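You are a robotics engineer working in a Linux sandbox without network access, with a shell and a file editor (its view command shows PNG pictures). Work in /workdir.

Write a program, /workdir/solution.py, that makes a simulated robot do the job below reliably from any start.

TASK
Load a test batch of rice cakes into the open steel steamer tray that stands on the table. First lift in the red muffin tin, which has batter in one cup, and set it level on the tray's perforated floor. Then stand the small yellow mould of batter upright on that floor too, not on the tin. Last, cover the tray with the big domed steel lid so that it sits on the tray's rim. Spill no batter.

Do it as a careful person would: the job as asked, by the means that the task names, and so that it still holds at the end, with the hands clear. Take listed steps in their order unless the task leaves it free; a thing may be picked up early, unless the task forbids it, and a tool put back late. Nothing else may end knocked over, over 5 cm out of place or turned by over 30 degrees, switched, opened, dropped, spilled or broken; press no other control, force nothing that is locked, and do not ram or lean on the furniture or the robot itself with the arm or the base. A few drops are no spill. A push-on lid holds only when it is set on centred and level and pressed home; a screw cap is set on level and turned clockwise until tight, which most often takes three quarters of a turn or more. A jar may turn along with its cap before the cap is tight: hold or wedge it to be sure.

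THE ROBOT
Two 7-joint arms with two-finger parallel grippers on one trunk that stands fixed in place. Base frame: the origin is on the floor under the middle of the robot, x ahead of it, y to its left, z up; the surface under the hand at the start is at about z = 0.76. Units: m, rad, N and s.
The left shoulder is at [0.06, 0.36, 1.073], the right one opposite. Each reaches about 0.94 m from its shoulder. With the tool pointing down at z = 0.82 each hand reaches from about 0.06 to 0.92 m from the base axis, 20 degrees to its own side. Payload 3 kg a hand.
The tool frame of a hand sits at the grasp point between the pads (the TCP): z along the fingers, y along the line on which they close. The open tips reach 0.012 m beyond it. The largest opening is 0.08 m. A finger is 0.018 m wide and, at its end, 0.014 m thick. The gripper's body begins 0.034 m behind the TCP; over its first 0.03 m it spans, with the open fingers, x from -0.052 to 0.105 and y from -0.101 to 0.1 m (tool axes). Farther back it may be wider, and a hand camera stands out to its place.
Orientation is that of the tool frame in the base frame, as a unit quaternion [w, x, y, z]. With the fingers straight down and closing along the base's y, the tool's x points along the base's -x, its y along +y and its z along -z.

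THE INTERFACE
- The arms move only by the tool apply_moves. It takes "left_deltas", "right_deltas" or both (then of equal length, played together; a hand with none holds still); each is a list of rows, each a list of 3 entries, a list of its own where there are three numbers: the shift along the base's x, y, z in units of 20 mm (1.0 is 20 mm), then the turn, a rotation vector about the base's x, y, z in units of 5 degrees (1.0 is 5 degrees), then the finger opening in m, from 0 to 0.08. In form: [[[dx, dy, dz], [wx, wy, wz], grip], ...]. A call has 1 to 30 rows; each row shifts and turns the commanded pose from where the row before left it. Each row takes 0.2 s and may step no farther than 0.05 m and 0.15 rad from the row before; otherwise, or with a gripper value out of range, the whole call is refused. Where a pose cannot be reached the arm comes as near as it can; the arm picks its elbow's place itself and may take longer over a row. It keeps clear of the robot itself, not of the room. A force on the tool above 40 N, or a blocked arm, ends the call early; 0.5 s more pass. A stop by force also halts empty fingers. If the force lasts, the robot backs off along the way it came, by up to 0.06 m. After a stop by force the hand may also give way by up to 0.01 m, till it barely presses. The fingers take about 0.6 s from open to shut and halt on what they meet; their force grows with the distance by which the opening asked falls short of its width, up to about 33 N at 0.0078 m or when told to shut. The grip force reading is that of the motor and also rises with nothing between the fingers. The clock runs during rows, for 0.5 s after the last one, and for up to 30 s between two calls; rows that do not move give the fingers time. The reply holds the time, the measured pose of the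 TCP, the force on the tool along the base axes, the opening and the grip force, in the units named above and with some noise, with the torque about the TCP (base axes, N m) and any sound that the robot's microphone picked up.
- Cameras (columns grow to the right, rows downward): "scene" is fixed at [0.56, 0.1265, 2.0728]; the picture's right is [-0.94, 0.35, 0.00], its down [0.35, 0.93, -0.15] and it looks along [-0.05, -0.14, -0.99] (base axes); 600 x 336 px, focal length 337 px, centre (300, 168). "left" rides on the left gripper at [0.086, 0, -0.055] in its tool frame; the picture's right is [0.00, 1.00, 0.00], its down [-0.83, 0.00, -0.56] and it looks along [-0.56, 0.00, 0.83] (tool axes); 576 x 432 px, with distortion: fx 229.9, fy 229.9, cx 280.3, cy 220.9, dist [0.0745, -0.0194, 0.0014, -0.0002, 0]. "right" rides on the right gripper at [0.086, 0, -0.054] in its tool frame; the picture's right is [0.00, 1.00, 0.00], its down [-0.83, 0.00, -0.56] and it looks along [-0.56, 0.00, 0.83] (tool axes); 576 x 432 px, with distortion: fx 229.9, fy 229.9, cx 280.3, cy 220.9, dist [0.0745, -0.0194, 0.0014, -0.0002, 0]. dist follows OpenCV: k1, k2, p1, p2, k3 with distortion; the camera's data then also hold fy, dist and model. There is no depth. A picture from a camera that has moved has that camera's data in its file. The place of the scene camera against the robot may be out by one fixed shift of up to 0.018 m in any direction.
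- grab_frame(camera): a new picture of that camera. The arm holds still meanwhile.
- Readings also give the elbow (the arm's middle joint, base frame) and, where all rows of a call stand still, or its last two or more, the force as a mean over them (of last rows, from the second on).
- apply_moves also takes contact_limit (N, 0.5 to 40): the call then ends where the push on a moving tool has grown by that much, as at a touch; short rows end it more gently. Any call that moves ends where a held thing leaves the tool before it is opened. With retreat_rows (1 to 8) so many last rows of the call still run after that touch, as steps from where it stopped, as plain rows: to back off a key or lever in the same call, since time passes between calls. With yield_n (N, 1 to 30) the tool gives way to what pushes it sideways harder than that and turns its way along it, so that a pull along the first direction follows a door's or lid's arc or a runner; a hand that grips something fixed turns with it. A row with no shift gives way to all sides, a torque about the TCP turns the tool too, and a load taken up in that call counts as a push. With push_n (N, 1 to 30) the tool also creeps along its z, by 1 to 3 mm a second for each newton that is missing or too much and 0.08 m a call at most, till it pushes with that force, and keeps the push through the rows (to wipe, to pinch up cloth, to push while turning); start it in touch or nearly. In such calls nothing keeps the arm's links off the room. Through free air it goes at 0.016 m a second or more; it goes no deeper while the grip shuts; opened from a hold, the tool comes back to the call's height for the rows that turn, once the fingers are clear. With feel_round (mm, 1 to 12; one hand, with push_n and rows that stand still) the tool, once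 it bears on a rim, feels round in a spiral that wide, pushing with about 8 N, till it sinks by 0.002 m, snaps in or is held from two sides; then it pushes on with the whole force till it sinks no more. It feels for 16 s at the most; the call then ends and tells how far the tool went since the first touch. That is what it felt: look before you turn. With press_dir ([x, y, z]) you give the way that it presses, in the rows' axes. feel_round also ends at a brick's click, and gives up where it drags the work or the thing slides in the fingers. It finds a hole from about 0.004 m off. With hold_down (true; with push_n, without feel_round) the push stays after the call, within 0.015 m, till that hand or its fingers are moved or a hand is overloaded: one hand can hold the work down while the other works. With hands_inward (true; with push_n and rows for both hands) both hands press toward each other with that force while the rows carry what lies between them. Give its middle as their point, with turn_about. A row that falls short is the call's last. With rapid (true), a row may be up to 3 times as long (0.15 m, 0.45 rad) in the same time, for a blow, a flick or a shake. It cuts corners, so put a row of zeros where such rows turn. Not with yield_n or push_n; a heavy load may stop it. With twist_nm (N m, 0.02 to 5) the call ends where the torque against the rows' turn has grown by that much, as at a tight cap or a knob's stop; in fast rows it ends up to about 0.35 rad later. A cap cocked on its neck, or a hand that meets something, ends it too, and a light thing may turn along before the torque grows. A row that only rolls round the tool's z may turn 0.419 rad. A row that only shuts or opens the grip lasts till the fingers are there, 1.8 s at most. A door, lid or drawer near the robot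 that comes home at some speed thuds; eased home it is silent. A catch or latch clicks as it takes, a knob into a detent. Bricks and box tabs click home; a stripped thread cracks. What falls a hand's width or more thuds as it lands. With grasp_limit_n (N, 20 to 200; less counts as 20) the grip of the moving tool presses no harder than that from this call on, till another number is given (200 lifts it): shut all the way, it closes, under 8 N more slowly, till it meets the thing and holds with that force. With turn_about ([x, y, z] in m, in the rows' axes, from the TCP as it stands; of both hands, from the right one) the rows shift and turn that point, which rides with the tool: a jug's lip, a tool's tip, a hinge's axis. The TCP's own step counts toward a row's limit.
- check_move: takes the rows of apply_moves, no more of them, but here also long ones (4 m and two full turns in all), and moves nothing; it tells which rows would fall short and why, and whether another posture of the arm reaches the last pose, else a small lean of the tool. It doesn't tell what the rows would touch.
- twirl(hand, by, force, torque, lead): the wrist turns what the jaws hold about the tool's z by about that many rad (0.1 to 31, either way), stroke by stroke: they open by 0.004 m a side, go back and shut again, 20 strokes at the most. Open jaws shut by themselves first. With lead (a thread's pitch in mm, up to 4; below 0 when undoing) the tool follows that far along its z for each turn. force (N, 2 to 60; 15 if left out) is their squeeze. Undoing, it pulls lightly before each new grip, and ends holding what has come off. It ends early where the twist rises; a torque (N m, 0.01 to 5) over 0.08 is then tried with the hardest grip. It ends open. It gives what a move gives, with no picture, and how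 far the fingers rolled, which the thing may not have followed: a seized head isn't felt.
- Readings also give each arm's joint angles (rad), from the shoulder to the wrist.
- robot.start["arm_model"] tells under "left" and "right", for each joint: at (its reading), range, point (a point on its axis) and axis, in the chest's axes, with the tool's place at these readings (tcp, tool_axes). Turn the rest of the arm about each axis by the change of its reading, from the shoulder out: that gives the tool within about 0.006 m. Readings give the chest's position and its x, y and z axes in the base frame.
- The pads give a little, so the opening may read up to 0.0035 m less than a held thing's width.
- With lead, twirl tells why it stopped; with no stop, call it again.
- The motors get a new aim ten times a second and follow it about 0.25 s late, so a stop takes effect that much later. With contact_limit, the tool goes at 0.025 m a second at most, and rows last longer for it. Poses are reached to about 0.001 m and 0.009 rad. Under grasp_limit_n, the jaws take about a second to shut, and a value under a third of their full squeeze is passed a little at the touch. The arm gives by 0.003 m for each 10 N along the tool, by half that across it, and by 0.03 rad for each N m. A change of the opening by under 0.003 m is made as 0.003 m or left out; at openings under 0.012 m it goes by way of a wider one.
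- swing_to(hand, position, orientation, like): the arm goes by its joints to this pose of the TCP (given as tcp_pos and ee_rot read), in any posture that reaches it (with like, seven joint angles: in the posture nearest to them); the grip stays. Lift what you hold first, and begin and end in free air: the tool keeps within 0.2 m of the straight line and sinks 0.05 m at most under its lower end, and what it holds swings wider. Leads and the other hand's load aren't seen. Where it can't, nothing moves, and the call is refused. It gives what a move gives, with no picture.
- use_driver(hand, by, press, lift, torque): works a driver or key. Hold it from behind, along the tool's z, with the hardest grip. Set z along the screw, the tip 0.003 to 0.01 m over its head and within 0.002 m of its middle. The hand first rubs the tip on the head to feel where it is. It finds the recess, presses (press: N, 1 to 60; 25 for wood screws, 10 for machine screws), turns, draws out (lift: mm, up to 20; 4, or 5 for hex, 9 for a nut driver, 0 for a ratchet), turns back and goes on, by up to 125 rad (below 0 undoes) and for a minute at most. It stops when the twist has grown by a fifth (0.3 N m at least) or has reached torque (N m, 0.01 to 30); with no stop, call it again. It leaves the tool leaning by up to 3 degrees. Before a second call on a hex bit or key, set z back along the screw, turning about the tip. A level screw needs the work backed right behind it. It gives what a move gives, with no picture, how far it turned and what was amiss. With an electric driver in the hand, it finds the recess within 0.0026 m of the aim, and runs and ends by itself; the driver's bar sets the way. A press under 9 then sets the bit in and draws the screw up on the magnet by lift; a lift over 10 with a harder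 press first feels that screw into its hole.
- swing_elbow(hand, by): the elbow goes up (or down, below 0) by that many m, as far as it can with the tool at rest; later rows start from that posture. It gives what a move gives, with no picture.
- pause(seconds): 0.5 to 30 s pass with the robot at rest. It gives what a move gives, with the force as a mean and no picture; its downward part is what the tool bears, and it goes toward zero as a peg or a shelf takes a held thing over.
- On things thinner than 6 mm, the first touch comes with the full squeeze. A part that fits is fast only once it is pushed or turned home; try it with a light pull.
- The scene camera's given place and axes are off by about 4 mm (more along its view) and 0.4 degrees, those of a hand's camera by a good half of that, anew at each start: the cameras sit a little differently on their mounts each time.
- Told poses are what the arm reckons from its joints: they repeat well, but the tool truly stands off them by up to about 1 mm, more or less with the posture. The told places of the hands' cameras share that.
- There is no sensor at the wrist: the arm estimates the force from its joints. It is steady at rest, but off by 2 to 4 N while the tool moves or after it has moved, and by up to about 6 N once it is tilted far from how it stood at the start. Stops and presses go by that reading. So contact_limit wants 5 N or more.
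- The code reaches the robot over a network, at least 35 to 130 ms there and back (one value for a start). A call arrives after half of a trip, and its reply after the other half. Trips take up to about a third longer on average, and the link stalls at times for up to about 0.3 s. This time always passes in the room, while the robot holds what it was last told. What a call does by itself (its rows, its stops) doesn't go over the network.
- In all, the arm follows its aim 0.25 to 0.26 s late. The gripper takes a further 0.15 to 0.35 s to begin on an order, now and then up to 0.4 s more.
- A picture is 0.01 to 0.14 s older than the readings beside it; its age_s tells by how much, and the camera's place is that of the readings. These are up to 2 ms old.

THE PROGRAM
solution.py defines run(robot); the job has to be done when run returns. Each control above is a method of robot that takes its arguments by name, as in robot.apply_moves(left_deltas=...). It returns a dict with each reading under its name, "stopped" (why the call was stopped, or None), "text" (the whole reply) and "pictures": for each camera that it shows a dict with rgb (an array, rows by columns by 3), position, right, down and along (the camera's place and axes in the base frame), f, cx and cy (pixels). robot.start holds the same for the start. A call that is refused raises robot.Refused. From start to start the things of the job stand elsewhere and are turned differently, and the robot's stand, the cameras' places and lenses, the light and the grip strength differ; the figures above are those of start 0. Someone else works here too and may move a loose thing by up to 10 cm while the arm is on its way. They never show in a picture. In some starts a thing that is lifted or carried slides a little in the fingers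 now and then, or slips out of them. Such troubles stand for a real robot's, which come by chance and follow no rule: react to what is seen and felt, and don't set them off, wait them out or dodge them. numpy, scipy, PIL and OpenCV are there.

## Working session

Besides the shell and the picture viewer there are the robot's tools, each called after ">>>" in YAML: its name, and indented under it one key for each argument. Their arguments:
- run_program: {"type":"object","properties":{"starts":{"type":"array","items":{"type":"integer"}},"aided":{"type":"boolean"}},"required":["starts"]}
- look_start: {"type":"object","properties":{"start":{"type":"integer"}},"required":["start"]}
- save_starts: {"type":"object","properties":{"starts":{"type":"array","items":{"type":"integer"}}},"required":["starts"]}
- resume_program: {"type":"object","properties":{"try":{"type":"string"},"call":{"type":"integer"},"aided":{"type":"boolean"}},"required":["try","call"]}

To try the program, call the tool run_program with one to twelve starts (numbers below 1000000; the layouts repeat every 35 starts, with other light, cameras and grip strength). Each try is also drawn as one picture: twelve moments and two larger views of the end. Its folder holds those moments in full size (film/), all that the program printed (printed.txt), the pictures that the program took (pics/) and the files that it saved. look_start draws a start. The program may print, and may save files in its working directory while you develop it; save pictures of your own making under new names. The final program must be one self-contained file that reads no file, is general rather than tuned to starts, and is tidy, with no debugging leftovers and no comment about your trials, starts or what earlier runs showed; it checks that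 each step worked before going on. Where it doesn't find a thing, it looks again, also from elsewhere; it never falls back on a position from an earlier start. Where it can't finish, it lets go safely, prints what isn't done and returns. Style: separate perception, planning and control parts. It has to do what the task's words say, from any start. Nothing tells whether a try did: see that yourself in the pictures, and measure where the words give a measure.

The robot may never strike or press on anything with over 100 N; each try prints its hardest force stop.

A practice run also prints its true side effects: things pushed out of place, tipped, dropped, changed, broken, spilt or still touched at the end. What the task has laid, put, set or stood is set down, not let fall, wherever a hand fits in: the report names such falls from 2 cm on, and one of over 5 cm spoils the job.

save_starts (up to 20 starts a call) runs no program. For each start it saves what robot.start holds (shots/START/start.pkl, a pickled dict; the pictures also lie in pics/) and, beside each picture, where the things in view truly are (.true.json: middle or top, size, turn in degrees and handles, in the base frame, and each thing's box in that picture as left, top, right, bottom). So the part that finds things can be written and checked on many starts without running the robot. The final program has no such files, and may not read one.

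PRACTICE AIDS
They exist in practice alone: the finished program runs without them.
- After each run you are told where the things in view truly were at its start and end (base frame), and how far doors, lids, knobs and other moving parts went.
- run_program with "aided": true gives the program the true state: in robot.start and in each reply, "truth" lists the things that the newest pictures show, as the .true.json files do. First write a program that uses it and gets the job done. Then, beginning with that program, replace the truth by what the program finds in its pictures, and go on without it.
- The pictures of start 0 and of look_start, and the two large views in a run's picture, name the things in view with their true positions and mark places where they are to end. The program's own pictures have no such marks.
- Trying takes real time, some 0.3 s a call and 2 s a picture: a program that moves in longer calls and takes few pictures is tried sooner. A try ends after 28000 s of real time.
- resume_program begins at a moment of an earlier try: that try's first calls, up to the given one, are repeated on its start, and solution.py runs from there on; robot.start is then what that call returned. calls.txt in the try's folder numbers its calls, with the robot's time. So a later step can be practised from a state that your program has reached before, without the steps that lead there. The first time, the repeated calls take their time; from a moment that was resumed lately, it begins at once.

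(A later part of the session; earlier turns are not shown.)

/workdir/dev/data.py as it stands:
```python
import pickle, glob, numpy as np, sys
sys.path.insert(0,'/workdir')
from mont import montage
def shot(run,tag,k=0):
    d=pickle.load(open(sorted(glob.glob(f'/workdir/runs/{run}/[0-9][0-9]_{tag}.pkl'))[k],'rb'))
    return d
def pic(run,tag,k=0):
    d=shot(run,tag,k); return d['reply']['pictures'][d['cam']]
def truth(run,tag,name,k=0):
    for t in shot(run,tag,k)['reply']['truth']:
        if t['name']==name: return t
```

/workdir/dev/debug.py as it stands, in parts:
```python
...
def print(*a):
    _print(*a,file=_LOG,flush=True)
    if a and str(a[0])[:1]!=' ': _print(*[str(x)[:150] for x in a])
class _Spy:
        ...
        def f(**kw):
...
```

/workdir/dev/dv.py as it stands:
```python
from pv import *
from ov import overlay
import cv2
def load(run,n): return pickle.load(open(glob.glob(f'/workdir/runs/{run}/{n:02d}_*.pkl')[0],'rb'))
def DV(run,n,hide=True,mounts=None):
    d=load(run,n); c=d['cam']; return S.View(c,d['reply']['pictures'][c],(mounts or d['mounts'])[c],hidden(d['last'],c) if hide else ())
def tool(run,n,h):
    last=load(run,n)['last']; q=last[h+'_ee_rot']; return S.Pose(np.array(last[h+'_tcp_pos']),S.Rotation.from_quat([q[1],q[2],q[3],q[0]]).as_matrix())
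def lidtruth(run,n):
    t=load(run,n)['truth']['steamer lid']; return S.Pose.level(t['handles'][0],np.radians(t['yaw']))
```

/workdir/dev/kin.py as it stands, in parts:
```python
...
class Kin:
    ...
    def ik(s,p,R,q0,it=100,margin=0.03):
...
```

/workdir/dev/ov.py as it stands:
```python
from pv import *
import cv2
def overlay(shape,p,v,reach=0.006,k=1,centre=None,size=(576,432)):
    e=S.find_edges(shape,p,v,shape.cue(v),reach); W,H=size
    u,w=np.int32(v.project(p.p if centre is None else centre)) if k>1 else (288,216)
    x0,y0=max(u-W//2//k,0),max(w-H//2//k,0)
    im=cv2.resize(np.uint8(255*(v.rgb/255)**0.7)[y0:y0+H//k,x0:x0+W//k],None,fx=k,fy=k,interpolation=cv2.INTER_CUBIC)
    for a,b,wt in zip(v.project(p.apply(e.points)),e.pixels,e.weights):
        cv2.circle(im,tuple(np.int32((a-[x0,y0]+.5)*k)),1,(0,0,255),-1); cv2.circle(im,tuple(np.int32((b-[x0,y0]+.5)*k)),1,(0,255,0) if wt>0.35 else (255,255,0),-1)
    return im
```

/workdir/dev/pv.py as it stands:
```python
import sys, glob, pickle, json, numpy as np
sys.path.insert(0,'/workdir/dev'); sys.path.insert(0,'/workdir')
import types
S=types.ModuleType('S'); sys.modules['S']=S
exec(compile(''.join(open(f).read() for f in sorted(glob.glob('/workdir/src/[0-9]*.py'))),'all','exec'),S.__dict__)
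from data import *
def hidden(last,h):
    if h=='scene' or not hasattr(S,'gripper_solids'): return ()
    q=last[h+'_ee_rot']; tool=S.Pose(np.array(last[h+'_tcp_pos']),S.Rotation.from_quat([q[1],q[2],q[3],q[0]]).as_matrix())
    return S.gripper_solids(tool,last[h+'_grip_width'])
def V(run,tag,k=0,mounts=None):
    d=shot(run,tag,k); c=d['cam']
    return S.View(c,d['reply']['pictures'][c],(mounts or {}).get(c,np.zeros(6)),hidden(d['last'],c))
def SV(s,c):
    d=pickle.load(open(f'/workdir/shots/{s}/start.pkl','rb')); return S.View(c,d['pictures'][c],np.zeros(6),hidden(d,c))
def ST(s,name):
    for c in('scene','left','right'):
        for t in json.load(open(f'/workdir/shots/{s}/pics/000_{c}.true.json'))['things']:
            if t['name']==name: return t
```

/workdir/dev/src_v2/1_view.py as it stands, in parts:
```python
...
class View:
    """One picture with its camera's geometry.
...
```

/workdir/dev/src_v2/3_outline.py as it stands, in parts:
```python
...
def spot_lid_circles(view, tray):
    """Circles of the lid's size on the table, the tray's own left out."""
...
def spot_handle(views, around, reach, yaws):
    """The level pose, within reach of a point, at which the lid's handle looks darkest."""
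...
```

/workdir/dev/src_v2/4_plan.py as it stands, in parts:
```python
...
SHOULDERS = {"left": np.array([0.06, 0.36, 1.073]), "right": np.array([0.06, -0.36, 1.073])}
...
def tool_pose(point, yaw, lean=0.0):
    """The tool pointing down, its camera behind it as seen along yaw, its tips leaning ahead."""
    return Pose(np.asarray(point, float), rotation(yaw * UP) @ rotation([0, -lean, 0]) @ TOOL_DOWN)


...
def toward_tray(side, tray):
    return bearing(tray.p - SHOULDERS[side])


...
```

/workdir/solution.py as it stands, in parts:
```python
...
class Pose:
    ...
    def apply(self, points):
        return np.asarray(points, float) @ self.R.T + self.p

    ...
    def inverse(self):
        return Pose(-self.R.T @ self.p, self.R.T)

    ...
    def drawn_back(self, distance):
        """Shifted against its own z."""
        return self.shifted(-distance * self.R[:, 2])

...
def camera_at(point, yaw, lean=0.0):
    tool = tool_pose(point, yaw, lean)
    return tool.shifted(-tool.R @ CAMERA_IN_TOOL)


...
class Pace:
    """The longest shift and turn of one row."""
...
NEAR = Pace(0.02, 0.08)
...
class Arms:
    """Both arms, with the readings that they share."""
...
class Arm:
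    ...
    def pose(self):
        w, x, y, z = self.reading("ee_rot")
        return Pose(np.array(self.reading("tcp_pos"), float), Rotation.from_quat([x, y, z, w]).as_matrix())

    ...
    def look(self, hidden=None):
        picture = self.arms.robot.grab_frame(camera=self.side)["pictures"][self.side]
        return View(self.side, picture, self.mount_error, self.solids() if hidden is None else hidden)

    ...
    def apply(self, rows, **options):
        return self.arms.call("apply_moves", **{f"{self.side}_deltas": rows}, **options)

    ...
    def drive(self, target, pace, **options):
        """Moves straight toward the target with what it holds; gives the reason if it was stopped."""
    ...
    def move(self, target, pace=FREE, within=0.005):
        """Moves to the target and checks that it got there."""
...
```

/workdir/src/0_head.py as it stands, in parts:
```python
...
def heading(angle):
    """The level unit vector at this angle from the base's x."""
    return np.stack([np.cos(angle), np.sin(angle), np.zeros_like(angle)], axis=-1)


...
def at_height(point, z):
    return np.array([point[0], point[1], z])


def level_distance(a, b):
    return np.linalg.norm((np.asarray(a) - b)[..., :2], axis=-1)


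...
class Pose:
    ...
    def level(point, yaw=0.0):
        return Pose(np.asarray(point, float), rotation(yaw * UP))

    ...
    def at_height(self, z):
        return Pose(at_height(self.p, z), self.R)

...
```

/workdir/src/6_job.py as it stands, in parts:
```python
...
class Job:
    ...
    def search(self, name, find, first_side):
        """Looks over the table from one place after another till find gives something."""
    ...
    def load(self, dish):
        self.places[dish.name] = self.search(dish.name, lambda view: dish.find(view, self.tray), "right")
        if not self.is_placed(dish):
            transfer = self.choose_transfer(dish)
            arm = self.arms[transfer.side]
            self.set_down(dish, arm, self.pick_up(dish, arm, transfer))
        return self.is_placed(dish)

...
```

```bash
cd /workdir; python dev/rep.py 023 | cut -c1-260; grep -h HANDLES runs/023*/log.txt | tr -d '\n'; echo; awk '/cover.follow_tray/{f=1} f' runs/023_start33/log.txt | cut -c1-200 | head -95
```

```text
023_start22 t=169.5 tinw=[0.0309] cal=[0.3, -0.7, -0.0] lid:0.67 lid:0.87 trayMoved=[0.0, 0.0] | n tin [12, -31] z0.779 t0 | mould [-37, 102] z0.778 t0 | r lid [0, -1] z0.984 t0
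023_start26 t=202.8 tinw=[0.0308, 0.0295] cal=[0.3, -0.6, -0.0]  trayMoved=[0.0, 0.0] | n tin [13, -31] z0.779 t0 | mould [-38, 102] z0.778 t0 | r lid [1, -1] z0.984 t0
      125.9 l STOP at [0.4696, 0.2986, 1.0172] w0.0 eld thing left the tool; the commanded pose is now the 
      125.9 While covering the tray with the lid: it slipped out of the fingers.
023_start29 t=169.5 tinw=[0.0304] cal=[0.3, -0.6, -0.0] lid:0.73 trayMoved=[0.0, 0.0] | n tin [11, -32] z0.779 t0 | mould [-36, 102] z0.778 t0 | r lid [1, -1] z0.984 t0
023_start30 t=167.6 tinw=[0.0304] cal=[-0.2, -0.6, -0.0] lid:0.8 trayMoved=[0.0, 0.0] | n tin [11, -31] z0.779 t0 | mould [-51, 97] z0.778 t0 | r lid [1, -1] z0.984 t0
023_start32 t=162.6 tinw=[0.0304, 0.0254] cal=[1.1, -1.2, -0.0]  trayMoved=[0.0, 0.0] | n tin [13, -32] z0.779 t0 | mould [-36, 100] z0.778 t0 | r lid [0, -1] z0.984 t0
023_start33 t=397.6 tinw=[0.0302, 0.0273] cal=[0.7, -1.2, -0.0]  trayMoved=[0.0, -1.0] | n tin [13, -32] z0.779 t0 | mould [-34, 100] z0.778 t0 | r lid [2, -1] z0.984 t0
      137.0 l STOP at [0.7198, -0.0504, 1.1827] w0.0 eld thing left the tool; the commanded pose is now the 
      137.0 While covering the tray with the lid: it slipped out of the fingers.
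      176.1 While covering the tray with the lid: the left arm fell short.
      211.9 While covering the tray with the lid: the left arm fell short.
      247.7 While covering the tray with the lid: the left arm fell short.
      282.3 While covering the tray with the lid: the left arm fell short.
      316.4 While covering the tray with the lid: the left arm fell short.
      352.0 While covering the tray with the lid: the left arm fell short.
      385.8 While covering the tray with the lid: the left arm fell short.
      397.6 Not done: covering the tray with the lid.
023_start34 t=164.5 tinw=[0.0298] cal=[1.1, -0.4, -0.0] lid:0.87 trayMoved=[0.0, 0.0] | n tin [12, -32] z0.779 t0 | mould [-50, 97] z0.778 t0 | r lid [1, 0] z0.984 t0
023_start49 t=161.6 tinw=[0.0307] cal=[0.5, -0.4, -0.0] lid:0.87 trayMoved=[0.0, 0.0] | n tin [12, -32] z0.779 t0 | mould [-36, 102] z0.778 t0 | r lid [0, 0] z0.984 t0
      HANDLES 110      HANDLES 110      HANDLES 110      HANDLES 110      HANDLES 110      HANDLES 110      HANDLES 110      HANDLES 110
   PIC 21 left cover.follow_tray
      RIM left [0.7209, -0.0508, 0.76] yaw 0.0 tilt 0.00 up [0.0, 0.0] ERR [0.9, -0.8, -0.0]
      TRAY 36 [0.7205, -0.0521, 0.76] yaw -10.3 tilt 0.00 up [0.0, 0.0] ERR [0.5, -2.1, 0.0]
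   110.1 l 7 [0.5757, 0.4023, 1.0484] w 0.0601 F [-0.8, 3.0, 2.7] q [-0.1, 0.1, -0.2, 2.1, 0.8, 1.4, -2.2] 
   PIC 22 left cover.see_lid
   111.9 l 6 [0.3561, 0.4003, 1.047] w 0.0601 F [1.2, 3.6, 2.1] q [-0.3, -0.6, -0.3, 2.7, 0.6, 1.4, -2.3] 
   PIC 23 left cover.see_lid
      FIT r lid 2 sup 0.99 [0.4708, 0.349, 0.9779] yaw 89.8 tilt 0.00 up [0.0, 0.0] ERR [0.8, -1.0, -0.1] skirtERR [0.8, -1.0]
   116.6 l 6 [0.4707, 0.4058, 1.0352] w 0.0601 F [-0.9, 0.7, 2.8] q [-0.1, -0.2, -0.3, 2.4, 0.7, 1.3, -2.3] 
   PIC 24 left cover.take_lid
      FIT r lid 1 sup 1.00 [0.4712, 0.3494, 0.9779] yaw 89.8 tilt 0.00 up [0.0, 0.0] ERR [1.2, -0.6, -0.1] skirtERR [1.2, -0.6]
   118.0 l 3 [0.4705, 0.3739, 1.0021] w 0.0601 F [-0.6, 2.5, 0.8] q [-0.1, -0.2, -0.2, 2.5, 0.8, 1.2, -2.3] 
   120.4 l 9 [0.4707, 0.3483, 0.9776] w 0.0601 F [1.9, 2.8, 2.1] q [-0.1, -0.1, -0.2, 2.5, 0.8, 1.1, -2.3] 
   121.7 l 1 [0.4703, 0.3481, 0.9777] w 0.0135 F [1.4, 3.8, 2.1] q [-0.1, -0.1, -0.2, 2.5, 0.8, 1.1, -2.3] 
      TRUTH r lid ([0.475, 0.352, 0.913], 3, [[0.471, 0.35, 1.017]]) -90.0
   123.5 l 6 [0.4706, 0.3489, 1.0175] w 0.0135 F [0.3, 1.4, -5.7] q [-0.1, -0.2, -0.2, 2.5, 0.8, 1.2, -2.3] 
      TRUTH r lid ([0.45, 0.422, 0.928], 3, [[0.446, 0.42, 1.033]]) -90.0
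   125.0 l 5 [0.4461, 0.4185, 1.0332] w 0.0135 F [3.2, 2.7, -4.5] q [-0.2, -0.2, -0.3, 2.5, 0.7, 1.3, -2.3] 
      TRUTH r lid ([0.45, 0.422, 1.073], 3, [[0.446, 0.42, 1.177]]) -90.0
   127.3 l 9 [0.4456, 0.4184, 1.1827] w 0.0135 F [-1.0, 1.9, -5.8] q [-0.2, -0.4, -0.3, 2.2, 0.6, 1.6, -2.1] 
   128.1 r 1 [0.6069, -0.3649, 1.1968] w 0.0801 F [-0.5, -1.6, 0.8] q [-0.0, -0.0, 0.0, 1.8, -0.0, 1.4, -1.2] 
   PIC 25 right cover.bring_lid.follow_tray
      RIM right [0.7231, -0.0526, 0.76] yaw 0.0 tilt 0.00 up [0.0, 0.0] ERR [3.1, -2.6, -0.0]
      TRAY None None
      TRUTH r lid ([0.695, -0.004, 1.067], 1, [[0.694, -0.006, 1.172]]) -38.0
   135.7 l 30 [0.6951, -0.0073, 1.182] w 0.0135 F [-0.1, 3.1, -3.7] q [0.2, 0.2, 0.3, 1.8, 0.1, 0.3, -0.2] 
      TRUTH  tray ([0.72, -0.051, 0.763], None, None) -70.0
      TRUTH mould ([0.686, 0.049, 0.778], 0, None) 144.0
      TRUTH r lid ([0.722, -0.052, 0.984], 0, [[0.722, -0.052, 1.088]]) -32.0
   137.0 l 3 [0.7198, -0.0504, 1.1827] w 0.0 F [0.7, 5.2, 4.1] q [0.4, 0.3, 0.2, 1.6, -0.1, 0.4, 0.1] stopped in row 3 (left hand): the held thing left the tool; the commanded pose is now the 
While covering the tray with the lid: it slipped out of the fingers.
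   137.7 l 1 [0.7197, -0.0504, 1.1828] w 0.0 F [1.0, 4.9, 3.7] q [0.4, 0.3, 0.2, 1.6, -0.1, 0.4, 0.1] 
   138.9 l 1 [0.7197, -0.0504, 1.1827] w 0.0603 F [1.1, 5.2, 3.7] q [0.4, 0.3, 0.2, 1.6, -0.1, 0.4, 0.1] 
   140.4 l 5 [0.6721, -0.0201, 1.2388] w 0.0603 F [2.2, 2.8, 1.8] q [0.3, 0.1, 0.2, 1.8, -0.1, 0.4, 0.0] 
   142.0 r 5 [0.6074, -0.3652, 1.277] w 0.0801 F [0.6, -0.6, -1.3] q [-0.0, -0.0, 0.0, 1.6, -0.0, 1.6, -1.2] 
   144.5 l 10 [0.6454, 0.2749, 1.1967] w 0.0603 F [0.1, 1.3, 0.5] q [0.0, 0.1, 0.1, 1.6, -0.0, 1.4, -1.2] 
   147.3 l swing_to [0.6448, 0.274, 1.1956] w 0.0603 F [-1.0, 2.2, 2.0] q [-1.0, 0.3, 1.3, 1.6, -0.3, 1.5, -1.0] 
   148.4 r 3 [0.6061, -0.3647, 1.1957] w 0.0801 F [-0.2, -0.5, 0.2] q [-0.0, -0.1, 0.0, 1.8, 0.0, 1.4, -1.2] 
   151.7 r swing_to [0.6068, -0.3646, 1.1962] w 0.0801 F [0.0, -1.7, -0.1] q [1.5, -0.4, -1.3, 1.8, -0.4, 1.4, -1.0] 
   154.6 l 12 [0.4234, 0.2299, 1.171] w 0.0603 F [-2.4, 1.3, 0.0] q [-1.0, -0.7, 1.0, 2.1, 0.5, 1.9, -0.2] 
   PIC 26 left cover.look_for_lid.search
      SPOTLID None
   158.5 r 11 [0.4244, -0.2307, 1.1701] w 0.0801 F [0.7, 0.1, 0.8] q [1.1, -0.5, -0.7, 2.1, -0.1, 1.7, 0.5] 
   PIC 27 right cover.look_for_lid.search
      SPOTLID None
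   161.3 l 6 [0.5652, 0.3286, 1.1951] w 0.0603 F [-0.5, 0.8, 0.8] q [-1.8, -0.3, 1.8, 1.6, 0.0, 1.8, -0.7] 
   PIC 28 left cover.look_for_lid.search
      SPOTLID None
   164.5 r 6 [0.5651, -0.3284, 1.195] w 0.0801 F [-0.2, -0.1, 1.6] q [1.1, 0.2, -1.0, 1.6, -0.1, 1.8, -0.6] 
   PIC 29 right cover.look_for_lid.search
      SPOTLID [0.61, -0.591, 0.978] yaw 127.5 tilt 0.00 up [0.0, 0.0] ERR [-112.0, -539.0, -110.0] skirtERR [-112.0, -539.0]
   168.0 r 7 [0.6076, -0.365, 1.1954] w 0.0801 F [1.1, -0.5, 0.1] q [1.2, -0.1, -1.1, 1.8, -0.1, 1.4, -1.1] 
   170.2 l 8 [0.6445, 0.2744, 1.1958] w 0.0603 F [1.7, 2.8, 1.0] q [-1.9, -0.2, 1.9, 1.6, 0.2, 1.4, -1.3] 
   PIC 30 left cover.follow_tray
      RIM left [0.7219, -0.0512, 0.76] yaw 0.0 tilt 0.00 up [0.0, 0.0] ERR [1.9, -0.2, -0.0]
      TRAY None None
   175.2 l 20 [0.6565, -0.3103, 1.0799] w 0.0603 F [1.9, 2.3, 0.4] q [-2.1, -1.2, 2.4, 0.4, 0.9, 1.0, -0.4] 
   176.1 l 5 [0.6564, -0.3108, 1.0798] w 0.0603 F [0.2, 3.5, 1.3] q [-2.1, -1.2, 2.4, 0.4, 0.9, 1.0, -0.4] 
While covering the tray with the lid: the left arm fell short.
   177.7 l 5 [0.6314, -0.2714, 1.1439] w 0.0603 F [0.0, 2.7, 2.1] q [-1.8, -0.9, 2.1, 1.0, 1.1, 1.0, -0.6] 
   179.2 r 5 [0.6075, -0.3634, 1.2765] w 0.0801 F [0.7, 0.5, -0.1] q [1.2, -0.0, -1.1, 1.6, -0.0, 1.6, -1.2] 
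   182.6 l 14 [0.6443, 0.2745, 1.1961] w 0.0603 F [-0.8, 0.3, 0.8] q [-1.8, -0.4, 1.7, 1.6, 0.4, 1.5, -1.4] 
   184.5 l swing_to [0.645, 0.2738, 1.1957] w 0.0603 F [-1.7, 2.3, 1.5] q [-1.0, 0.3, 1.3, 1.6, -0.3, 1.5, -1.0] 
   185.5 r 2 [0.6063, -0.3652, 1.196] w 0.0801 F [-0.9, -0.6, -0.5] q [1.1, -0.1, -1.1, 1.8, -0.1, 1.4, -1.2] 
   186.8 r swing_to [0.6068, -0.3656, 1.196] w 0.0801 F [0.4, -0.5, 0.1] q [1.5, -0.4, -1.3, 1.8, -0.3, 1.4, -1.0] 
   189.7 l 12 [0.424, 0.2298, 1.1705] w 0.0603 F [0.8, 1.5, 0.6] q [-1.0, -0.7, 1.0, 2.1, 0.5, 1.9, -0.2] 
   PIC 31 left cover.look_for_lid.search
      SPOTLID None
   193.8 r 11 [0.423, -0.2301, 1.1715] w 0.0801 F [0.1, -0.5, -0.6] q [1.1, -0.5, -0.7, 2.1, -0.1, 1.7, 0.5] 
   PIC 32 right cover.look_for_lid.search
      SPOTLID None
   196.9 l 6 [0.5651, 0.3287, 1.195] w 0.0603 F [-1.4, 1.2, 1.5] q [-1.8, -0.3, 1.8, 1.6, 0.0, 1.8, -0.7] 
   PIC 33 left cover.look_for_lid.search
      SPOTLID None
   200.1 r 6 [0.5655, -0.3291, 1.1943] w 0.0801 F [0.4, -0.6, 1.4] q [1.1, 0.2, -1.0, 1.6, -0.1, 1.8, -0.6] 
   PIC 34 right cover.look_for_lid.search
      SPOTLID [0.73, -0.503, 0.978] yaw 127.5 tilt 0.00 up [0.0, 0.0] ERR [8.0, -451.0, -110.0] skirtERR [8.0, -451.0]
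   203.4 r 7 [0.6074, -0.3637, 1.1953] w 0.0801 F [1.5, -0.4, -0.3] q [1.2, -0.1, -1.1, 1.8, -0.1, 1.4, -1.1] 
   205.7 l 8 [0.6451, 0.2741, 1.1957] w 0.0603 F [-0.6, 1.7, 1.3] q [-1.9, -0.2, 1.9, 1.6, 0.2, 1.4, -1.4] 
   PIC 35 left cover.follow_tray
      RIM left [0.7219, -0.0504, 0.76] yaw 0.0 tilt 0.00 up [0.0, 0.0] ERR [1.9, 0.6, -0.0]
      TRAY None None
   210.7 l 18 [0.7397, -0.2041, 1.0888] w 0.0603 F [0.0, 2.8, 3.5] q [-2.3, -1.1, 2.7, 0.5, 0.7, 1.1, -0.5] 
   211.9 l 5 [0.7391, -0.2064, 1.0876] w 0.0603 F [-1.4, 1.8, 3.3] q [-2.4, -1.1, 2.7, 0.5, 0.7, 1.1, -0.5] 
While covering the tray with the lid: the left arm fell short.
   213.2 l 4 [0.7174, -0.1698, 1.1536] w 0.0603 F [1.3, 1.0, -0.3] q [-2.1, -0.8, 2.4, 0.9, 0.8, 1.1, -0.7] 
   214.6 r 4 [0.6064, -0.3638, 1.2754] w 0.0801 F [-0.9, -0.1, 0.0] q [1.1, -0.1, -1.1, 1.6, -0.1, 1.6, -1.2] 
   217.6 l 12 [0.645, 0.2748, 1.1967] w 0.0603 F [-1.3, 2.0, 1.6] q [-2.0, -0.2, 2.1, 1.6, 0.2, 1.4, -1.3] 
   220.0 l swing_to [0.6449, 0.2735, 1.1959] w 0.0603 F [0.0, 2.0, 2.2] q [-1.0, 0.3, 1.3, 1.6, -0.3, 1.5, -1.0] 
   221.0 r 2 [0.607, -0.3656, 1.1965] w 0.0801 F [0.6, -0.4, 0.5] q [1.1, -0.1, -1.1, 1.8, -0.1, 1.4, -1.2] 
   222.3 r swing_to [0.6068, -0.365, 1.1966] w 0.0801 F [0.8, -0.8, -1.1] q [1.5, -0.4, -1.3, 1.8, -0.4, 1.4, -1.0] 
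   225.2 l 12 [0.4241, 0.2287, 1.1708] w 0.0603 F [-0.6, 1.3, 0.9] q [-1.0, -0.7, 1.0, 2.1, 0.5, 1.8, -0.2] 
   PIC 36 left cover.look_for_lid.search
      SPOTLID None
   229.1 r 11 [0.4245, -0.2297, 1.1711] w 0.0801 F [0.0, -0.9, 0.4] q [1.1, -0.5, -0.7, 2.1, -0.1, 1.7, 0.5] 
```

View /workdir/runs/023_start33/film.png

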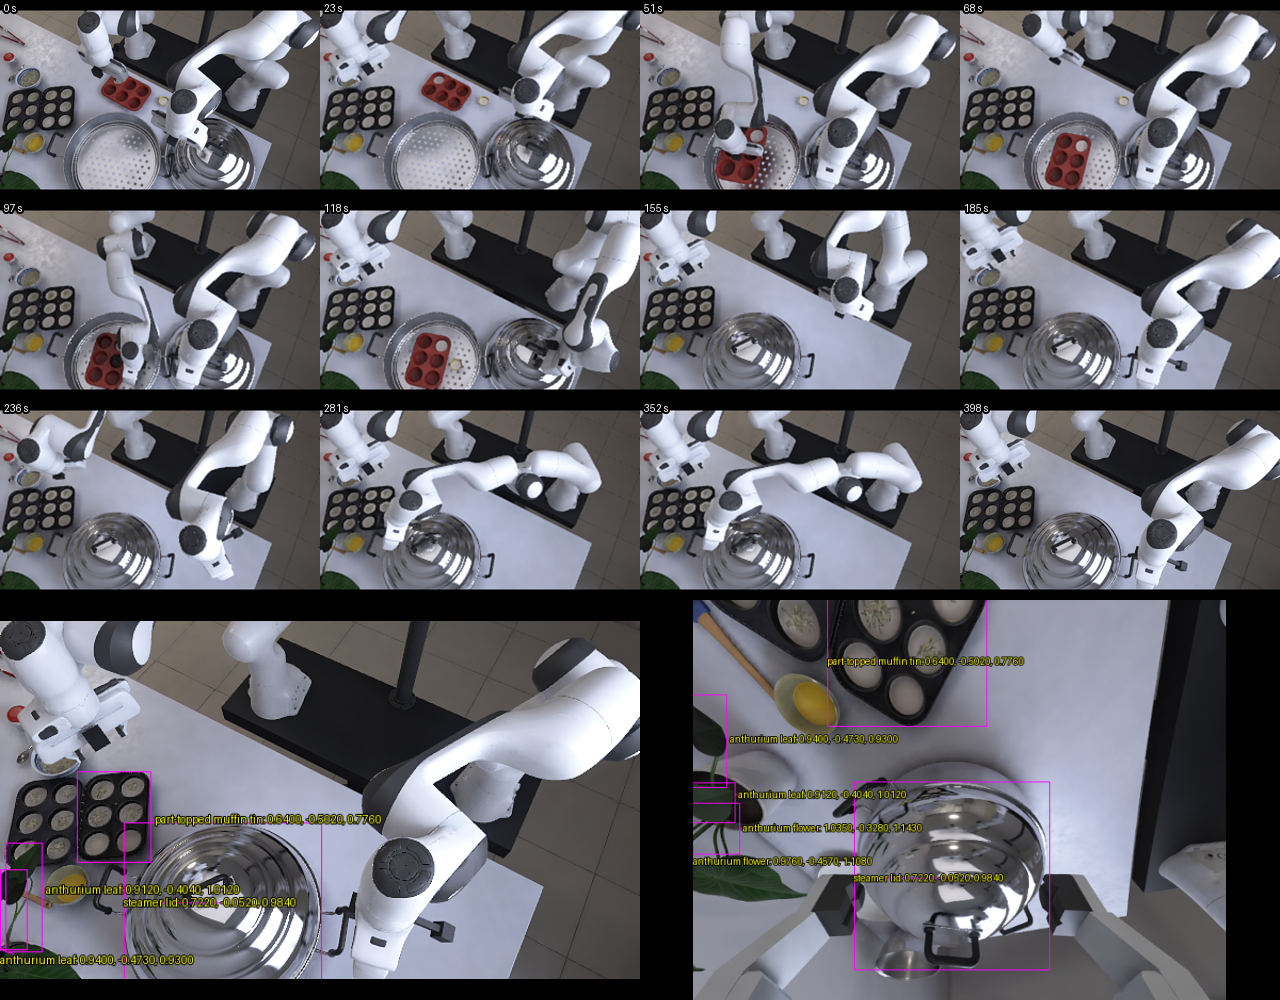

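```bash
cd /workdir/dev; cat > slide.py <<'E'
import sys,re,glob
for run in sorted(sum((glob.glob(f'/workdir/runs/{a}*') for a in sys.argv[1:]),[])):
    try: L=open(run+'/log.txt').read().split('\n')
    except: continue
    T={}; seqs=[]; cur=None
    for l in L:
        if 'TRUTH' in l:
            k=l.strip()[6:11]
            try: v=eval(l.strip()[11:].rsplit(')',1)[0]+')')
            except: continue
            T[k]=(v[2][0][2] if k=='r lid' and v[2] else v[0][2],v[1])
        m=re.match(r'\s+([\d.]+) ([lr]) (\S+) \[(.*?)\] w ([\d.]+) F',l)
        if m:
            w=float(m[5]); z=float(m[4].split(',')[2]); h=m[2]
            k='r lid' if 0.006<w<0.016 else 'n tin' if 0.016<w<0.04 else 'mould' if 0.04<w<0.0585 and abs(w-0.056)>0.0006 else None
            if cur and cur['h']!=h: continue
            if cur is None and k and k in T: cur=dict(h=h,k=k,o=z-T[k][0],s=[]); seqs.append(cur)
            elif cur and (w<0.006 or abs(w-cur.get('w',w))>0.004 and w>cur.get('w',0)): cur['s'].append('OUT' if w<0.006 else ''); cur=None; continue
            if cur: cur['w']=w; cur['s'].append((round((z-T[cur['k']][0]-cur['o'])*1000),round(w*1000,1)))
    for c in seqs:
        s=c['s']
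        if 'OUT' in s or max(abs(x[0]) for x in s if isinstance(x,tuple))>2:
            print(run.split('/')[-1],c['k'][-5:],' '.join(x if isinstance(x,str) else (f'{x[0]}' if c['k']=='r lid' else f'{x[0]}/{x[1]}') for x in s))
E
python slide.py 012 019 020 022 023
```

```text
019_start19 r lid 0 0 0 4 5 5 5 5 5 
019_start23 n tin 0/30.4 OUT
019_start23 n tin 0/30.4 OUT
019_start23 n tin 0/30.8 0/30.8 8/26.5 10/26.5 15/24.2 15/24.2 
019_start23 mould 0/55.0 1/54.6 0/54.6 0/54.6 -5/51.5 
019_start23 r lid 0 0 0 1 13 14 14 14 13 13 
019_start24 n tin 0/30.0 6/27.4 10/25.1 10/25.4 10/25.1 10/25.1 
019_start24 mould 0/54.1 -2/52.1 -2/51.8 -3/51.8 -5/49.5 
019_start24 r lid 0 0 5 5 12 12 12 12 12 
019_start27 n tin 0/31.0 OUT
019_start27 n tin 0/30.7 OUT
019_start27 n tin 0/30.3 OUT
019_start27 n tin 0/30.4 0/30.4 3/29.3 3/29.3 3/29.1 
019_start27 r lid 0 OUT
019_start27 r lid 0 0 0 0 6 6 6 6 6 6 
019_start7 n tin 0/29.4 0/29.4 8/25.4 9/25.4 9/25.1 9/25.1 
019_start7 r lid 0 0 0 0 7 6 7 6 7 7 
020_start27 n tin 0/30.4 OUT
020_start27 n tin 0/30.7 0/30.7 13/25.3 12/25.3 12/25.3 12/25.3 
020_start27 r lid 0 0 0 0 6 6 6 7 7 6 
020_start7 n tin 0/30.0 1/30.0 8/26.5 8/26.5 8/26.5 8/26.5 
020_start7 r lid 0 0 0 0 10 10 10 10 10 
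022_start1050 n tin 0/30.3 0/30.0 1/30.0 4/28.1 6/27.8 6/27.8 
022_start1050 r lid 0 OUT
022_start1206 n tin 0/30.4 0/30.4 3/28.6 4/28.6 4/28.4 4/28.4 
022_start1206 mould 0/53.0 -1/53.0 -2/50.8 -3/50.8 -6/49.1 
022_start1206 r lid 0 0 0 0 5 4 5 5 4 4 
023_start26 n tin 0/30.8 0/30.6 0/30.6 3/29.5 3/29.5 
023_start26 r lid 0 OUT
023_start26 r lid 0 0 0 0 1 1 4 3 4 4 
023_start32 n tin 0/30.4 0/30.4 11/25.4 11/25.2 11/25.2 11/25.2 
023_start32 r lid 0 0 0 0 12 12 12 12 12 12 
023_start33 n tin 0/30.2 0/30.2 5/27.3 5/27.3 5/27.3 6/27.3 
023_start33 mould 0/53.3 1/53.6 -1/52.5 -1/52.0 -4/49.4 
023_start33 r lid 0 1 0 6 10 OUT
023_start49 r lid 0 0 0 0 5 5 6 5 6 5 
```

```bash
cd /workdir/dev; cat kin.py; python - <<'E'
from pv import *
from collections import Counter
print(Counter(tuple(np.round(ST(s,'upper steamer tray').get('top',ST(s,'upper steamer tray').get('centre'))[:2],2)) for s in range(35)))
print(ST(0,'steamer lid'))
E
grep -n "" ../runs/023_start33/calls.txt | sed -n '76,86p' | cut -c1-150; for r in ../runs/019*; do echo -n "$(basename $r) $(grep -m1 'TRUTH  tray' $r/log.txt | cut -c19-36); "; done
```

```text
import numpy as np
from scipy.spatial.transform import Rotation as Rot
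def rod(a,t):
    K=np.array([[0,-a[2],a[1]],[a[2],0,-a[0]],[-a[1],a[0],0]]); return np.eye(3)+np.sin(t)*K+(1-np.cos(t))*K@K
class Kin:
    def __init__(s,start,h):
        m=start['arm_model'][h]; C=np.array(start['chest axes']).T; c=np.array(start['chest position'])
        s.at=np.array(m['at']); s.rng=np.array(m['range']); s.pt=np.array(m['point'])@C.T+c; s.ax=np.array(m['axis'])@C.T
        s.ax/=np.linalg.norm(s.ax,axis=1)[:,None]
        s.tcp=C@np.array(m['tcp'])+c; s.R=C@np.array(m['tool_axes']).T
    def fk(s,q):
        R=np.eye(3); t=np.zeros(3); P=[];A=[]
        for i in range(7):
            P.append(R@s.pt[i]+t); A.append(R@s.ax[i])
            Ri=rod(s.ax[i],q[i]-s.at[i]); t=t+R@(s.pt[i]-Ri@s.pt[i]); R=R@Ri
        return R@s.tcp+t,R@s.R,np.array(P),np.array(A)
    def ik(s,p,R,q0,it=100,margin=0.03):
        q=np.array(q0,float)
        for _ in range(it):
            x,X,P,A=s.fk(q)
            e=np.r_[p-x,0.3*Rot.from_matrix(R@X.T).as_rotvec()]
            if np.linalg.norm(e)<2e-4: break
            J=np.r_[np.cross(A,x-P).T,0.3*A.T]
            dq=J.T@np.linalg.solve(J@J.T+1e-3*np.eye(6),e)
            q=np.clip(q+dq*min(1,0.3/np.abs(dq).max()),s.rng[:,0]+margin,s.rng[:,1]-margin)
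        return q,np.linalg.norm(e)
Counter({(np.float64(0.72), np.float64(-0.1)): 16, (np.float64(0.77), np.float64(-0.05)): 6, (np.float64(0.72), np.float64(-0.05)): 6, (np.float64(0.72), np.float64(-0.15)): 3, (np.float64(0.77), np.float64(-0.15)): 2, (np.float64(0.82), np.float64(-0.1)): 1, (np.float64(0.72), np.float64(-0.2)): 1})
{'name': 'steamer lid', 'centre': [0.47, 0.3, 0.874], 'size': [0.452, 0.452, 0.227], 'yaw': -90.0, 'tilt': 0, 'foot_top_z': [0.76, 0.987], 'handles': [[0.47, 0.3, 0.978]], 'box': [278, 189, 397, 311]}
76:76 127.3 s apply_moves
77:77 128.1 s apply_moves
78:78 128.1 s grab_frame
79:79 135.7 s apply_moves
80:80 137.0 s apply_moves
81:81 137.7 s apply_moves
82:82 138.9 s apply_moves
83:83 140.4 s apply_moves
84:84 142.0 s apply_moves
85:85 144.5 s apply_moves
86:86 147.3 s swing_to
019_start10 ([0.72, -0.1, 0.76; 019_start11 ([0.72, -0.1, 0.76; 019_start19 ([0.77, -0.05, 0.7; 019_start23 ([0.77, -0.05, 0.7; 019_start24 ([0.82, -0.1, 0.76; 019_start27 ([0.72, -0.2, 0.76; 019_start28 ([0.77, -0.05, 0.7; 019_start3 ([0.72, -0.1, 0.76; 019_start31 ([0.72, -0.1, 0.76; 019_start4 ([0.72, -0.1, 0.76; 019_start7 ([0.77, -0.05, 0.7; 019_start8 ([0.72, -0.1, 0.76; 
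```

```bash
cd /workdir/dev; cat > e13.py <<'E'
from pv import *
from kin import Kin
st=pickle.load(open('/workdir/shots/0/start.pkl','rb')); K=Kin(st,'left')
print(np.round(K.rng,2).tolist())
for tray in [(0.72,-0.05),(0.72,-0.1),(0.77,-0.05),(0.72,-0.15),(0.77,-0.15),(0.72,-0.2),(0.82,-0.1)]:
    T=S.Pose.level([*tray,0.76]); out=[]
    for lean in (20,25,30,35,40,45):
        row=[]
        for z in (S.LID_CARRY_Z-0.008,S.LID_SEATED_Z-0.02):
            # spare reach: how much farther out the pose could be
            yaw=S.toward_tray('left',T); spare=-0.08
            for d in np.arange(-0.06,0.12,0.005):
                P=S.tool_pose(S.at_height(T.p,z)+d*S.heading(np.array(yaw)),yaw,np.radians(lean))
                q,e=K.ik(P.p,P.R,[0.4,0.3,0.2,1.6,-0.1,0.4,0.1],it=150)
                if e>1e-3: break
                spare=d
            row.append(int(round(spare*1000)))
        out.append(f'{lean}:{row}')
    print(tray,round(float(S.level_distance(T.p,S.SHOULDERS['left'])),3),' '.join(out))
E
python e13.py; grep -E "^ +[0-9.]+ l " ../runs/019_start24/log.txt | tail -16 | cut -c1-130
```

```text
[[-2.86, 2.86], [-1.73, 1.73], [-2.86, 2.86], [0.1, 3.04], [-2.86, 2.86], [-0.58, 3.12], [-3.65, 2.08]]
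(0.72, -0.05) 0.777 20:[45, 75] 25:[65, 95] 30:[80, 110] 35:[95, 115] 40:[110, 115] 45:[115, 115]
(0.72, -0.1) 0.804 20:[15, 50] 25:[35, 65] 30:[55, 80] 35:[70, 95] 40:[85, 105] 45:[100, 115]
(0.77, -0.05) 0.82 20:[0, 35] 25:[20, 50] 30:[40, 65] 35:[55, 80] 40:[70, 90] 45:[80, 100]
(0.72, -0.15) 0.834 20:[-15, 20] 25:[5, 35] 30:[25, 50] 35:[40, 65] 40:[55, 80] 45:[70, 90]
(0.77, -0.15) 0.874 20:[-55, -20] 25:[-35, -5] 30:[-15, 10] 35:[0, 25] 40:[15, 40] 45:[30, 50]
(0.72, -0.2) 0.866 20:[-45, -10] 25:[-25, 5] 30:[-10, 20] 35:[10, 35] 40:[25, 45] 45:[35, 55]
(0.82, -0.1) 0.888 20:[-80, -35] 25:[-50, -20] 30:[-30, -5] 35:[-15, 10] 40:[0, 25] 45:[15, 35]
   121.4 l 3 [0.5711, 0.3256, 1.0036] w 0.0601 F [0.6, -0.3, 1.8] q [-0.4, 0.1, 0.2, 2.2, 0.8, 1.2, -2.2] 
   123.8 l 9 [0.5714, 0.3011, 0.9774] w 0.0601 F [0.3, 1.5, 3.4] q [-0.3, 0.1, 0.2, 2.3, 0.9, 1.1, -2.2] 
   125.1 l 1 [0.571, 0.3012, 0.9774] w 0.0135 F [-1.1, 1.5, 3.8] q [-0.3, 0.1, 0.2, 2.3, 0.9, 1.1, -2.2] 
   126.9 l 6 [0.571, 0.3019, 1.0175] w 0.0135 F [0.6, 0.7, -5.9] q [-0.3, 0.0, 0.2, 2.2, 0.9, 1.2, -2.2] 
   128.5 l 5 [0.5307, 0.3565, 1.032] w 0.0135 F [2.1, 0.2, -4.4] q [-0.4, -0.1, 0.2, 2.3, 0.8, 1.3, -2.2] 
   130.8 l 9 [0.5309, 0.3569, 1.1837] w 0.0135 F [1.4, 1.6, -6.7] q [-0.4, -0.2, 0.1, 2.1, 0.8, 1.6, -2.0] 
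   138.5 l 30 [0.8005, -0.0723, 1.1827] w 0.0132 F [-0.2, 1.6, -5.5] q [0.4, 0.7, 0.2, 1.2, -0.1, 0.6, -0.1] 
   139.5 l 2 [0.8189, -0.1006, 1.1837] w 0.0132 F [-1.3, 0.8, -5.4] q [0.5, 0.8, 0.1, 0.8, -0.1, 0.7, 0.0] 
   141.9 l 4 [0.8193, -0.1008, 1.1233] w 0.0132 F [0.8, 1.1, -5.8] q [0.5, 0.8, 0.1, 1.0, -0.1, 0.5, 0.1] 
   145.4 l 1 [0.8175, -0.0995, 1.1232] w 0.0132 F [1.5, 1.3, -6.0] q [0.5, 0.8, 0.1, 1.0, -0.1, 0.5, 0.1] 
   147.8 l 9 [0.8174, -0.0997, 1.0996] w 0.0132 F [1.9, 1.9, -1.9] q [0.5, 0.8, 0.1, 1.1, -0.1, 0.5, 0.1] stopped in row 9 (left h
   149.1 l 1 [0.8174, -0.0999, 1.0991] w 0.0594 F [1.6, 1.9, 0.3] q [0.5, 0.8, 0.1, 1.1, -0.1, 0.5, 0.1] 
   150.8 l 5 [0.769, -0.0702, 1.1556] w 0.0594 F [0.5, 1.9, 0.5] q [0.5, 0.5, 0.1, 1.4, -0.1, 0.4, 0.1] 
   152.2 l 3 [0.8231, 0.026, 1.1583] w 0.0594 F [1.3, 1.0, 0.2] q [0.2, 0.6, 0.2, 1.4, 0.0, 0.4, -0.2] 
   154.8 l 6 [0.71, -0.1627, 1.1584] w 0.0594 F [-0.4, 0.9, -0.5] q [0.7, 0.6, 0.0, 1.4, -0.2, 0.4, 0.3] 
   160.8 l 10 [0.7402, 0.2218, 1.1964] w 0.0594 F [0.9, -1.4, -0.9] q [0.1, 0.5, 0.2, 1.0, -0.1, 1.6, -1.1] 
```

```bash
cd /workdir; cat > dev/probe.py <<'E'

def run(robot):
    t=[t for t in robot.start['truth'] if t['name']=='steamer lid'][0]
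    lid=Pose.level(t['handles'][0],np.radians(t['yaw']))
    arms=Arms(robot); a=arms['left']; b=arms['right']; a.opening=0.06
    b.move(camera_at(lid.p+[-0.0,-0.36,0.12],np.radians(90),np.radians(35)),within=0.2)
    for lean in (45,38,30,20):
        g=tool_pose(lid.p,np.radians(-90),np.radians(lean))
        a.move(g.drawn_back(0.08)); a.move(g.drawn_back(0.004),NEAR)
        s=a.drive(g.drawn_back(-0.025),Pace(0.001,0.02),contact_limit=5)
        r=arms.readings
        print(lean,'depth',np.round(g.inverse().apply(a.pose.p)*1000,1),'F',r['left_contact_force'],'T',r['left_wrist_torque'],bool(s),[ (t['handles'],t['tilt']) for t in r['truth'] if t['name']=='steamer lid'])
        a.look()
        a.move(g.drawn_back(0.08),NEAR)
E
cat src/[0-9]*.py dev/probe.py > solution.py
```

```text
(no output)
```

>>> run_program:
  starts: [0]
  aided: true

```text
start 0: the program ran to its end; ended at 45 s after 21 calls; force stops 0; side effects: none; picture: runs/024_start0/film.png
truly, at the start (base frame, m): spare muffin tin middle [0.36, -0.28, 0.776], turned 0.0 degrees; upper steamer tray top [0.72, -0.1, 0.763], turned -70.0 degrees; puto mould middle [0.265, 0.008, 0.775], turned -127.0 degrees; steamer lid middle [0.47, 0.3, 0.874], turned -90.0 degrees; rim of the upper steamer tray top [0.72, -0.1, 0.866], turned -78.0 degrees; sauce ladle middle [0.82, 0.39, 0.79], turned -6.0 degrees; anthurium leaf middle [0.912, -0.454, 1.012], turned to 0.1 degrees (shut -25.0, open 35.0)
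truly, at the end (base frame, m): spare muffin tin middle [0.36, -0.28, 0.776], turned 0.0 degrees; upper steamer tray top [0.72, -0.1, 0.763], turned -70.0 degrees; puto mould middle [0.265, 0.008, 0.775], turned -127.0 degrees; steamer lid middle [0.471, 0.3, 0.874], turned -90.0 degrees; rim of the upper steamer tray top [0.72, -0.1, 0.866], turned -78.0 degrees; upper steamer tray middle [0.72, -0.1, 0.85], turned -70.0 degrees
truly, parts that move: anthurium leaf turns from -25 (shut) to 35 (open) degrees: 0.1 at the start, 0.1 to 0.1 on the way, 0.1 at the end
45 depth [-0.4 -0.2 10.5] F [2.6, -3.1, -0.1] T [0.09, 0.11, -0.13] True [([[0.47, 0.3, 0.978]], 0)]
38 depth [-0.6 -0.3 15.2] F [0.0, -1.7, 0.6] T [0.25, -0.02, 0.1] True [([[0.47, 0.3, 0.978]], 0)]
30 depth [-0.6  0.1 19. ] F [0.6, -2.9, -0.1] T [0.23, 0.08, -0.07] True [([[0.47, 0.3, 0.978]], 0)]
20 depth [ 0.2  0.1 22.2] F [1.3, -0.8, 3.4] T [0.14, 0.22, 0.05] False [([[0.471, 0.3, 0.978]], 0)]
```

```bash
cd /workdir/dev; cat > e14.py <<'E'
from dv import *
from multiprocessing import Pool
def one(f):
    d=pickle.load(open(f,'rb')); c=d['cam']
    v=S.View(c,d['reply']['pictures'][c],d['mounts'][c],hidden(d['last'],c)); tray=S.Pose(*d['tray']); out=[]
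    q=np.array(d['truth']['steamer lid']['handles'][0])
    for circle in S.spot_lid_circles(v,tray):
        h=S.spot_handle([v], S.at_height(circle.pose.p, S.LID_ON_TABLE_Z), 0.03, np.radians(np.arange(0, 180, 7.5)))
        out.append((bool(S.level_distance(h.pose.p,q)<0.03),round(float(circle.support),2),round(float(h.support),2),round(float(S.level_distance(h.pose.p,S.SHOULDERS['left'])),2)))
    return out
fs=[f for r in('019','020','022','023') for f in glob.glob(f'/workdir/runs/{r}_*/*_survey.search.pkl')+glob.glob(f'/workdir/runs/{r}_*/*look_for_lid*.pkl') if not f.split('/')[-1].startswith('01')]
fs=[f for f in sorted(fs) if not('start33' in f and int(f.split('/')[-1][:2])>40)]
with Pool(2) as p: R=sum(p.map(one,fs),[])
print('true',sorted(r[1:3] for r in R if r[0]))
print('false',sorted((r[1:] for r in R if not r[0]),key=lambda r:-r[0]-r[1])[:22])
E
OMP_NUM_THREADS=1 python e14.py
```

```text
true [(0.81, 0.3), (0.82, 0.29), (0.82, 0.3), (0.83, 0.29), (0.83, 0.29), (0.83, 0.3), (0.83, 0.33), (0.83, 0.5), (0.84, 0.3), (0.84, 0.32), (0.84, 0.35), (0.86, 0.3), (0.86, 0.32), (0.86, 0.34), (0.87, 0.3), (0.88, 0.31), (0.88, 0.31), (0.88, 0.31), (0.89, 0.31), (0.89, 0.31), (0.89, 0.31), (0.89, 0.31), (0.89, 0.37), (0.91, 0.31), (0.91, 0.36), (0.92, 0.33), (0.93, 0.36)]
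false [(0.41, 0.37, 0.33), (0.37, 0.34, 0.31), (0.41, 0.29, 0.43), (0.36, 0.34, 0.36), (0.36, 0.34, 1.1), (0.37, 0.32, 0.3), (0.35, 0.33, 0.31), (0.35, 0.33, 1.13), (0.35, 0.32, 0.29), (0.38, 0.29, 0.34), (0.34, 0.32, 0.35), (0.38, 0.28, 1.09), (0.34, 0.32, 1.1), (0.34, 0.32, 0.29), (0.47, 0.19, 0.6), (0.36, 0.3, 1.09), (0.48, 0.17, 0.36), (0.48, 0.17, 0.58), (0.37, 0.27, 0.4), (0.35, 0.29, 0.35), (0.35, 0.29, 1.09), (0.35, 0.28, 0.4)]
```

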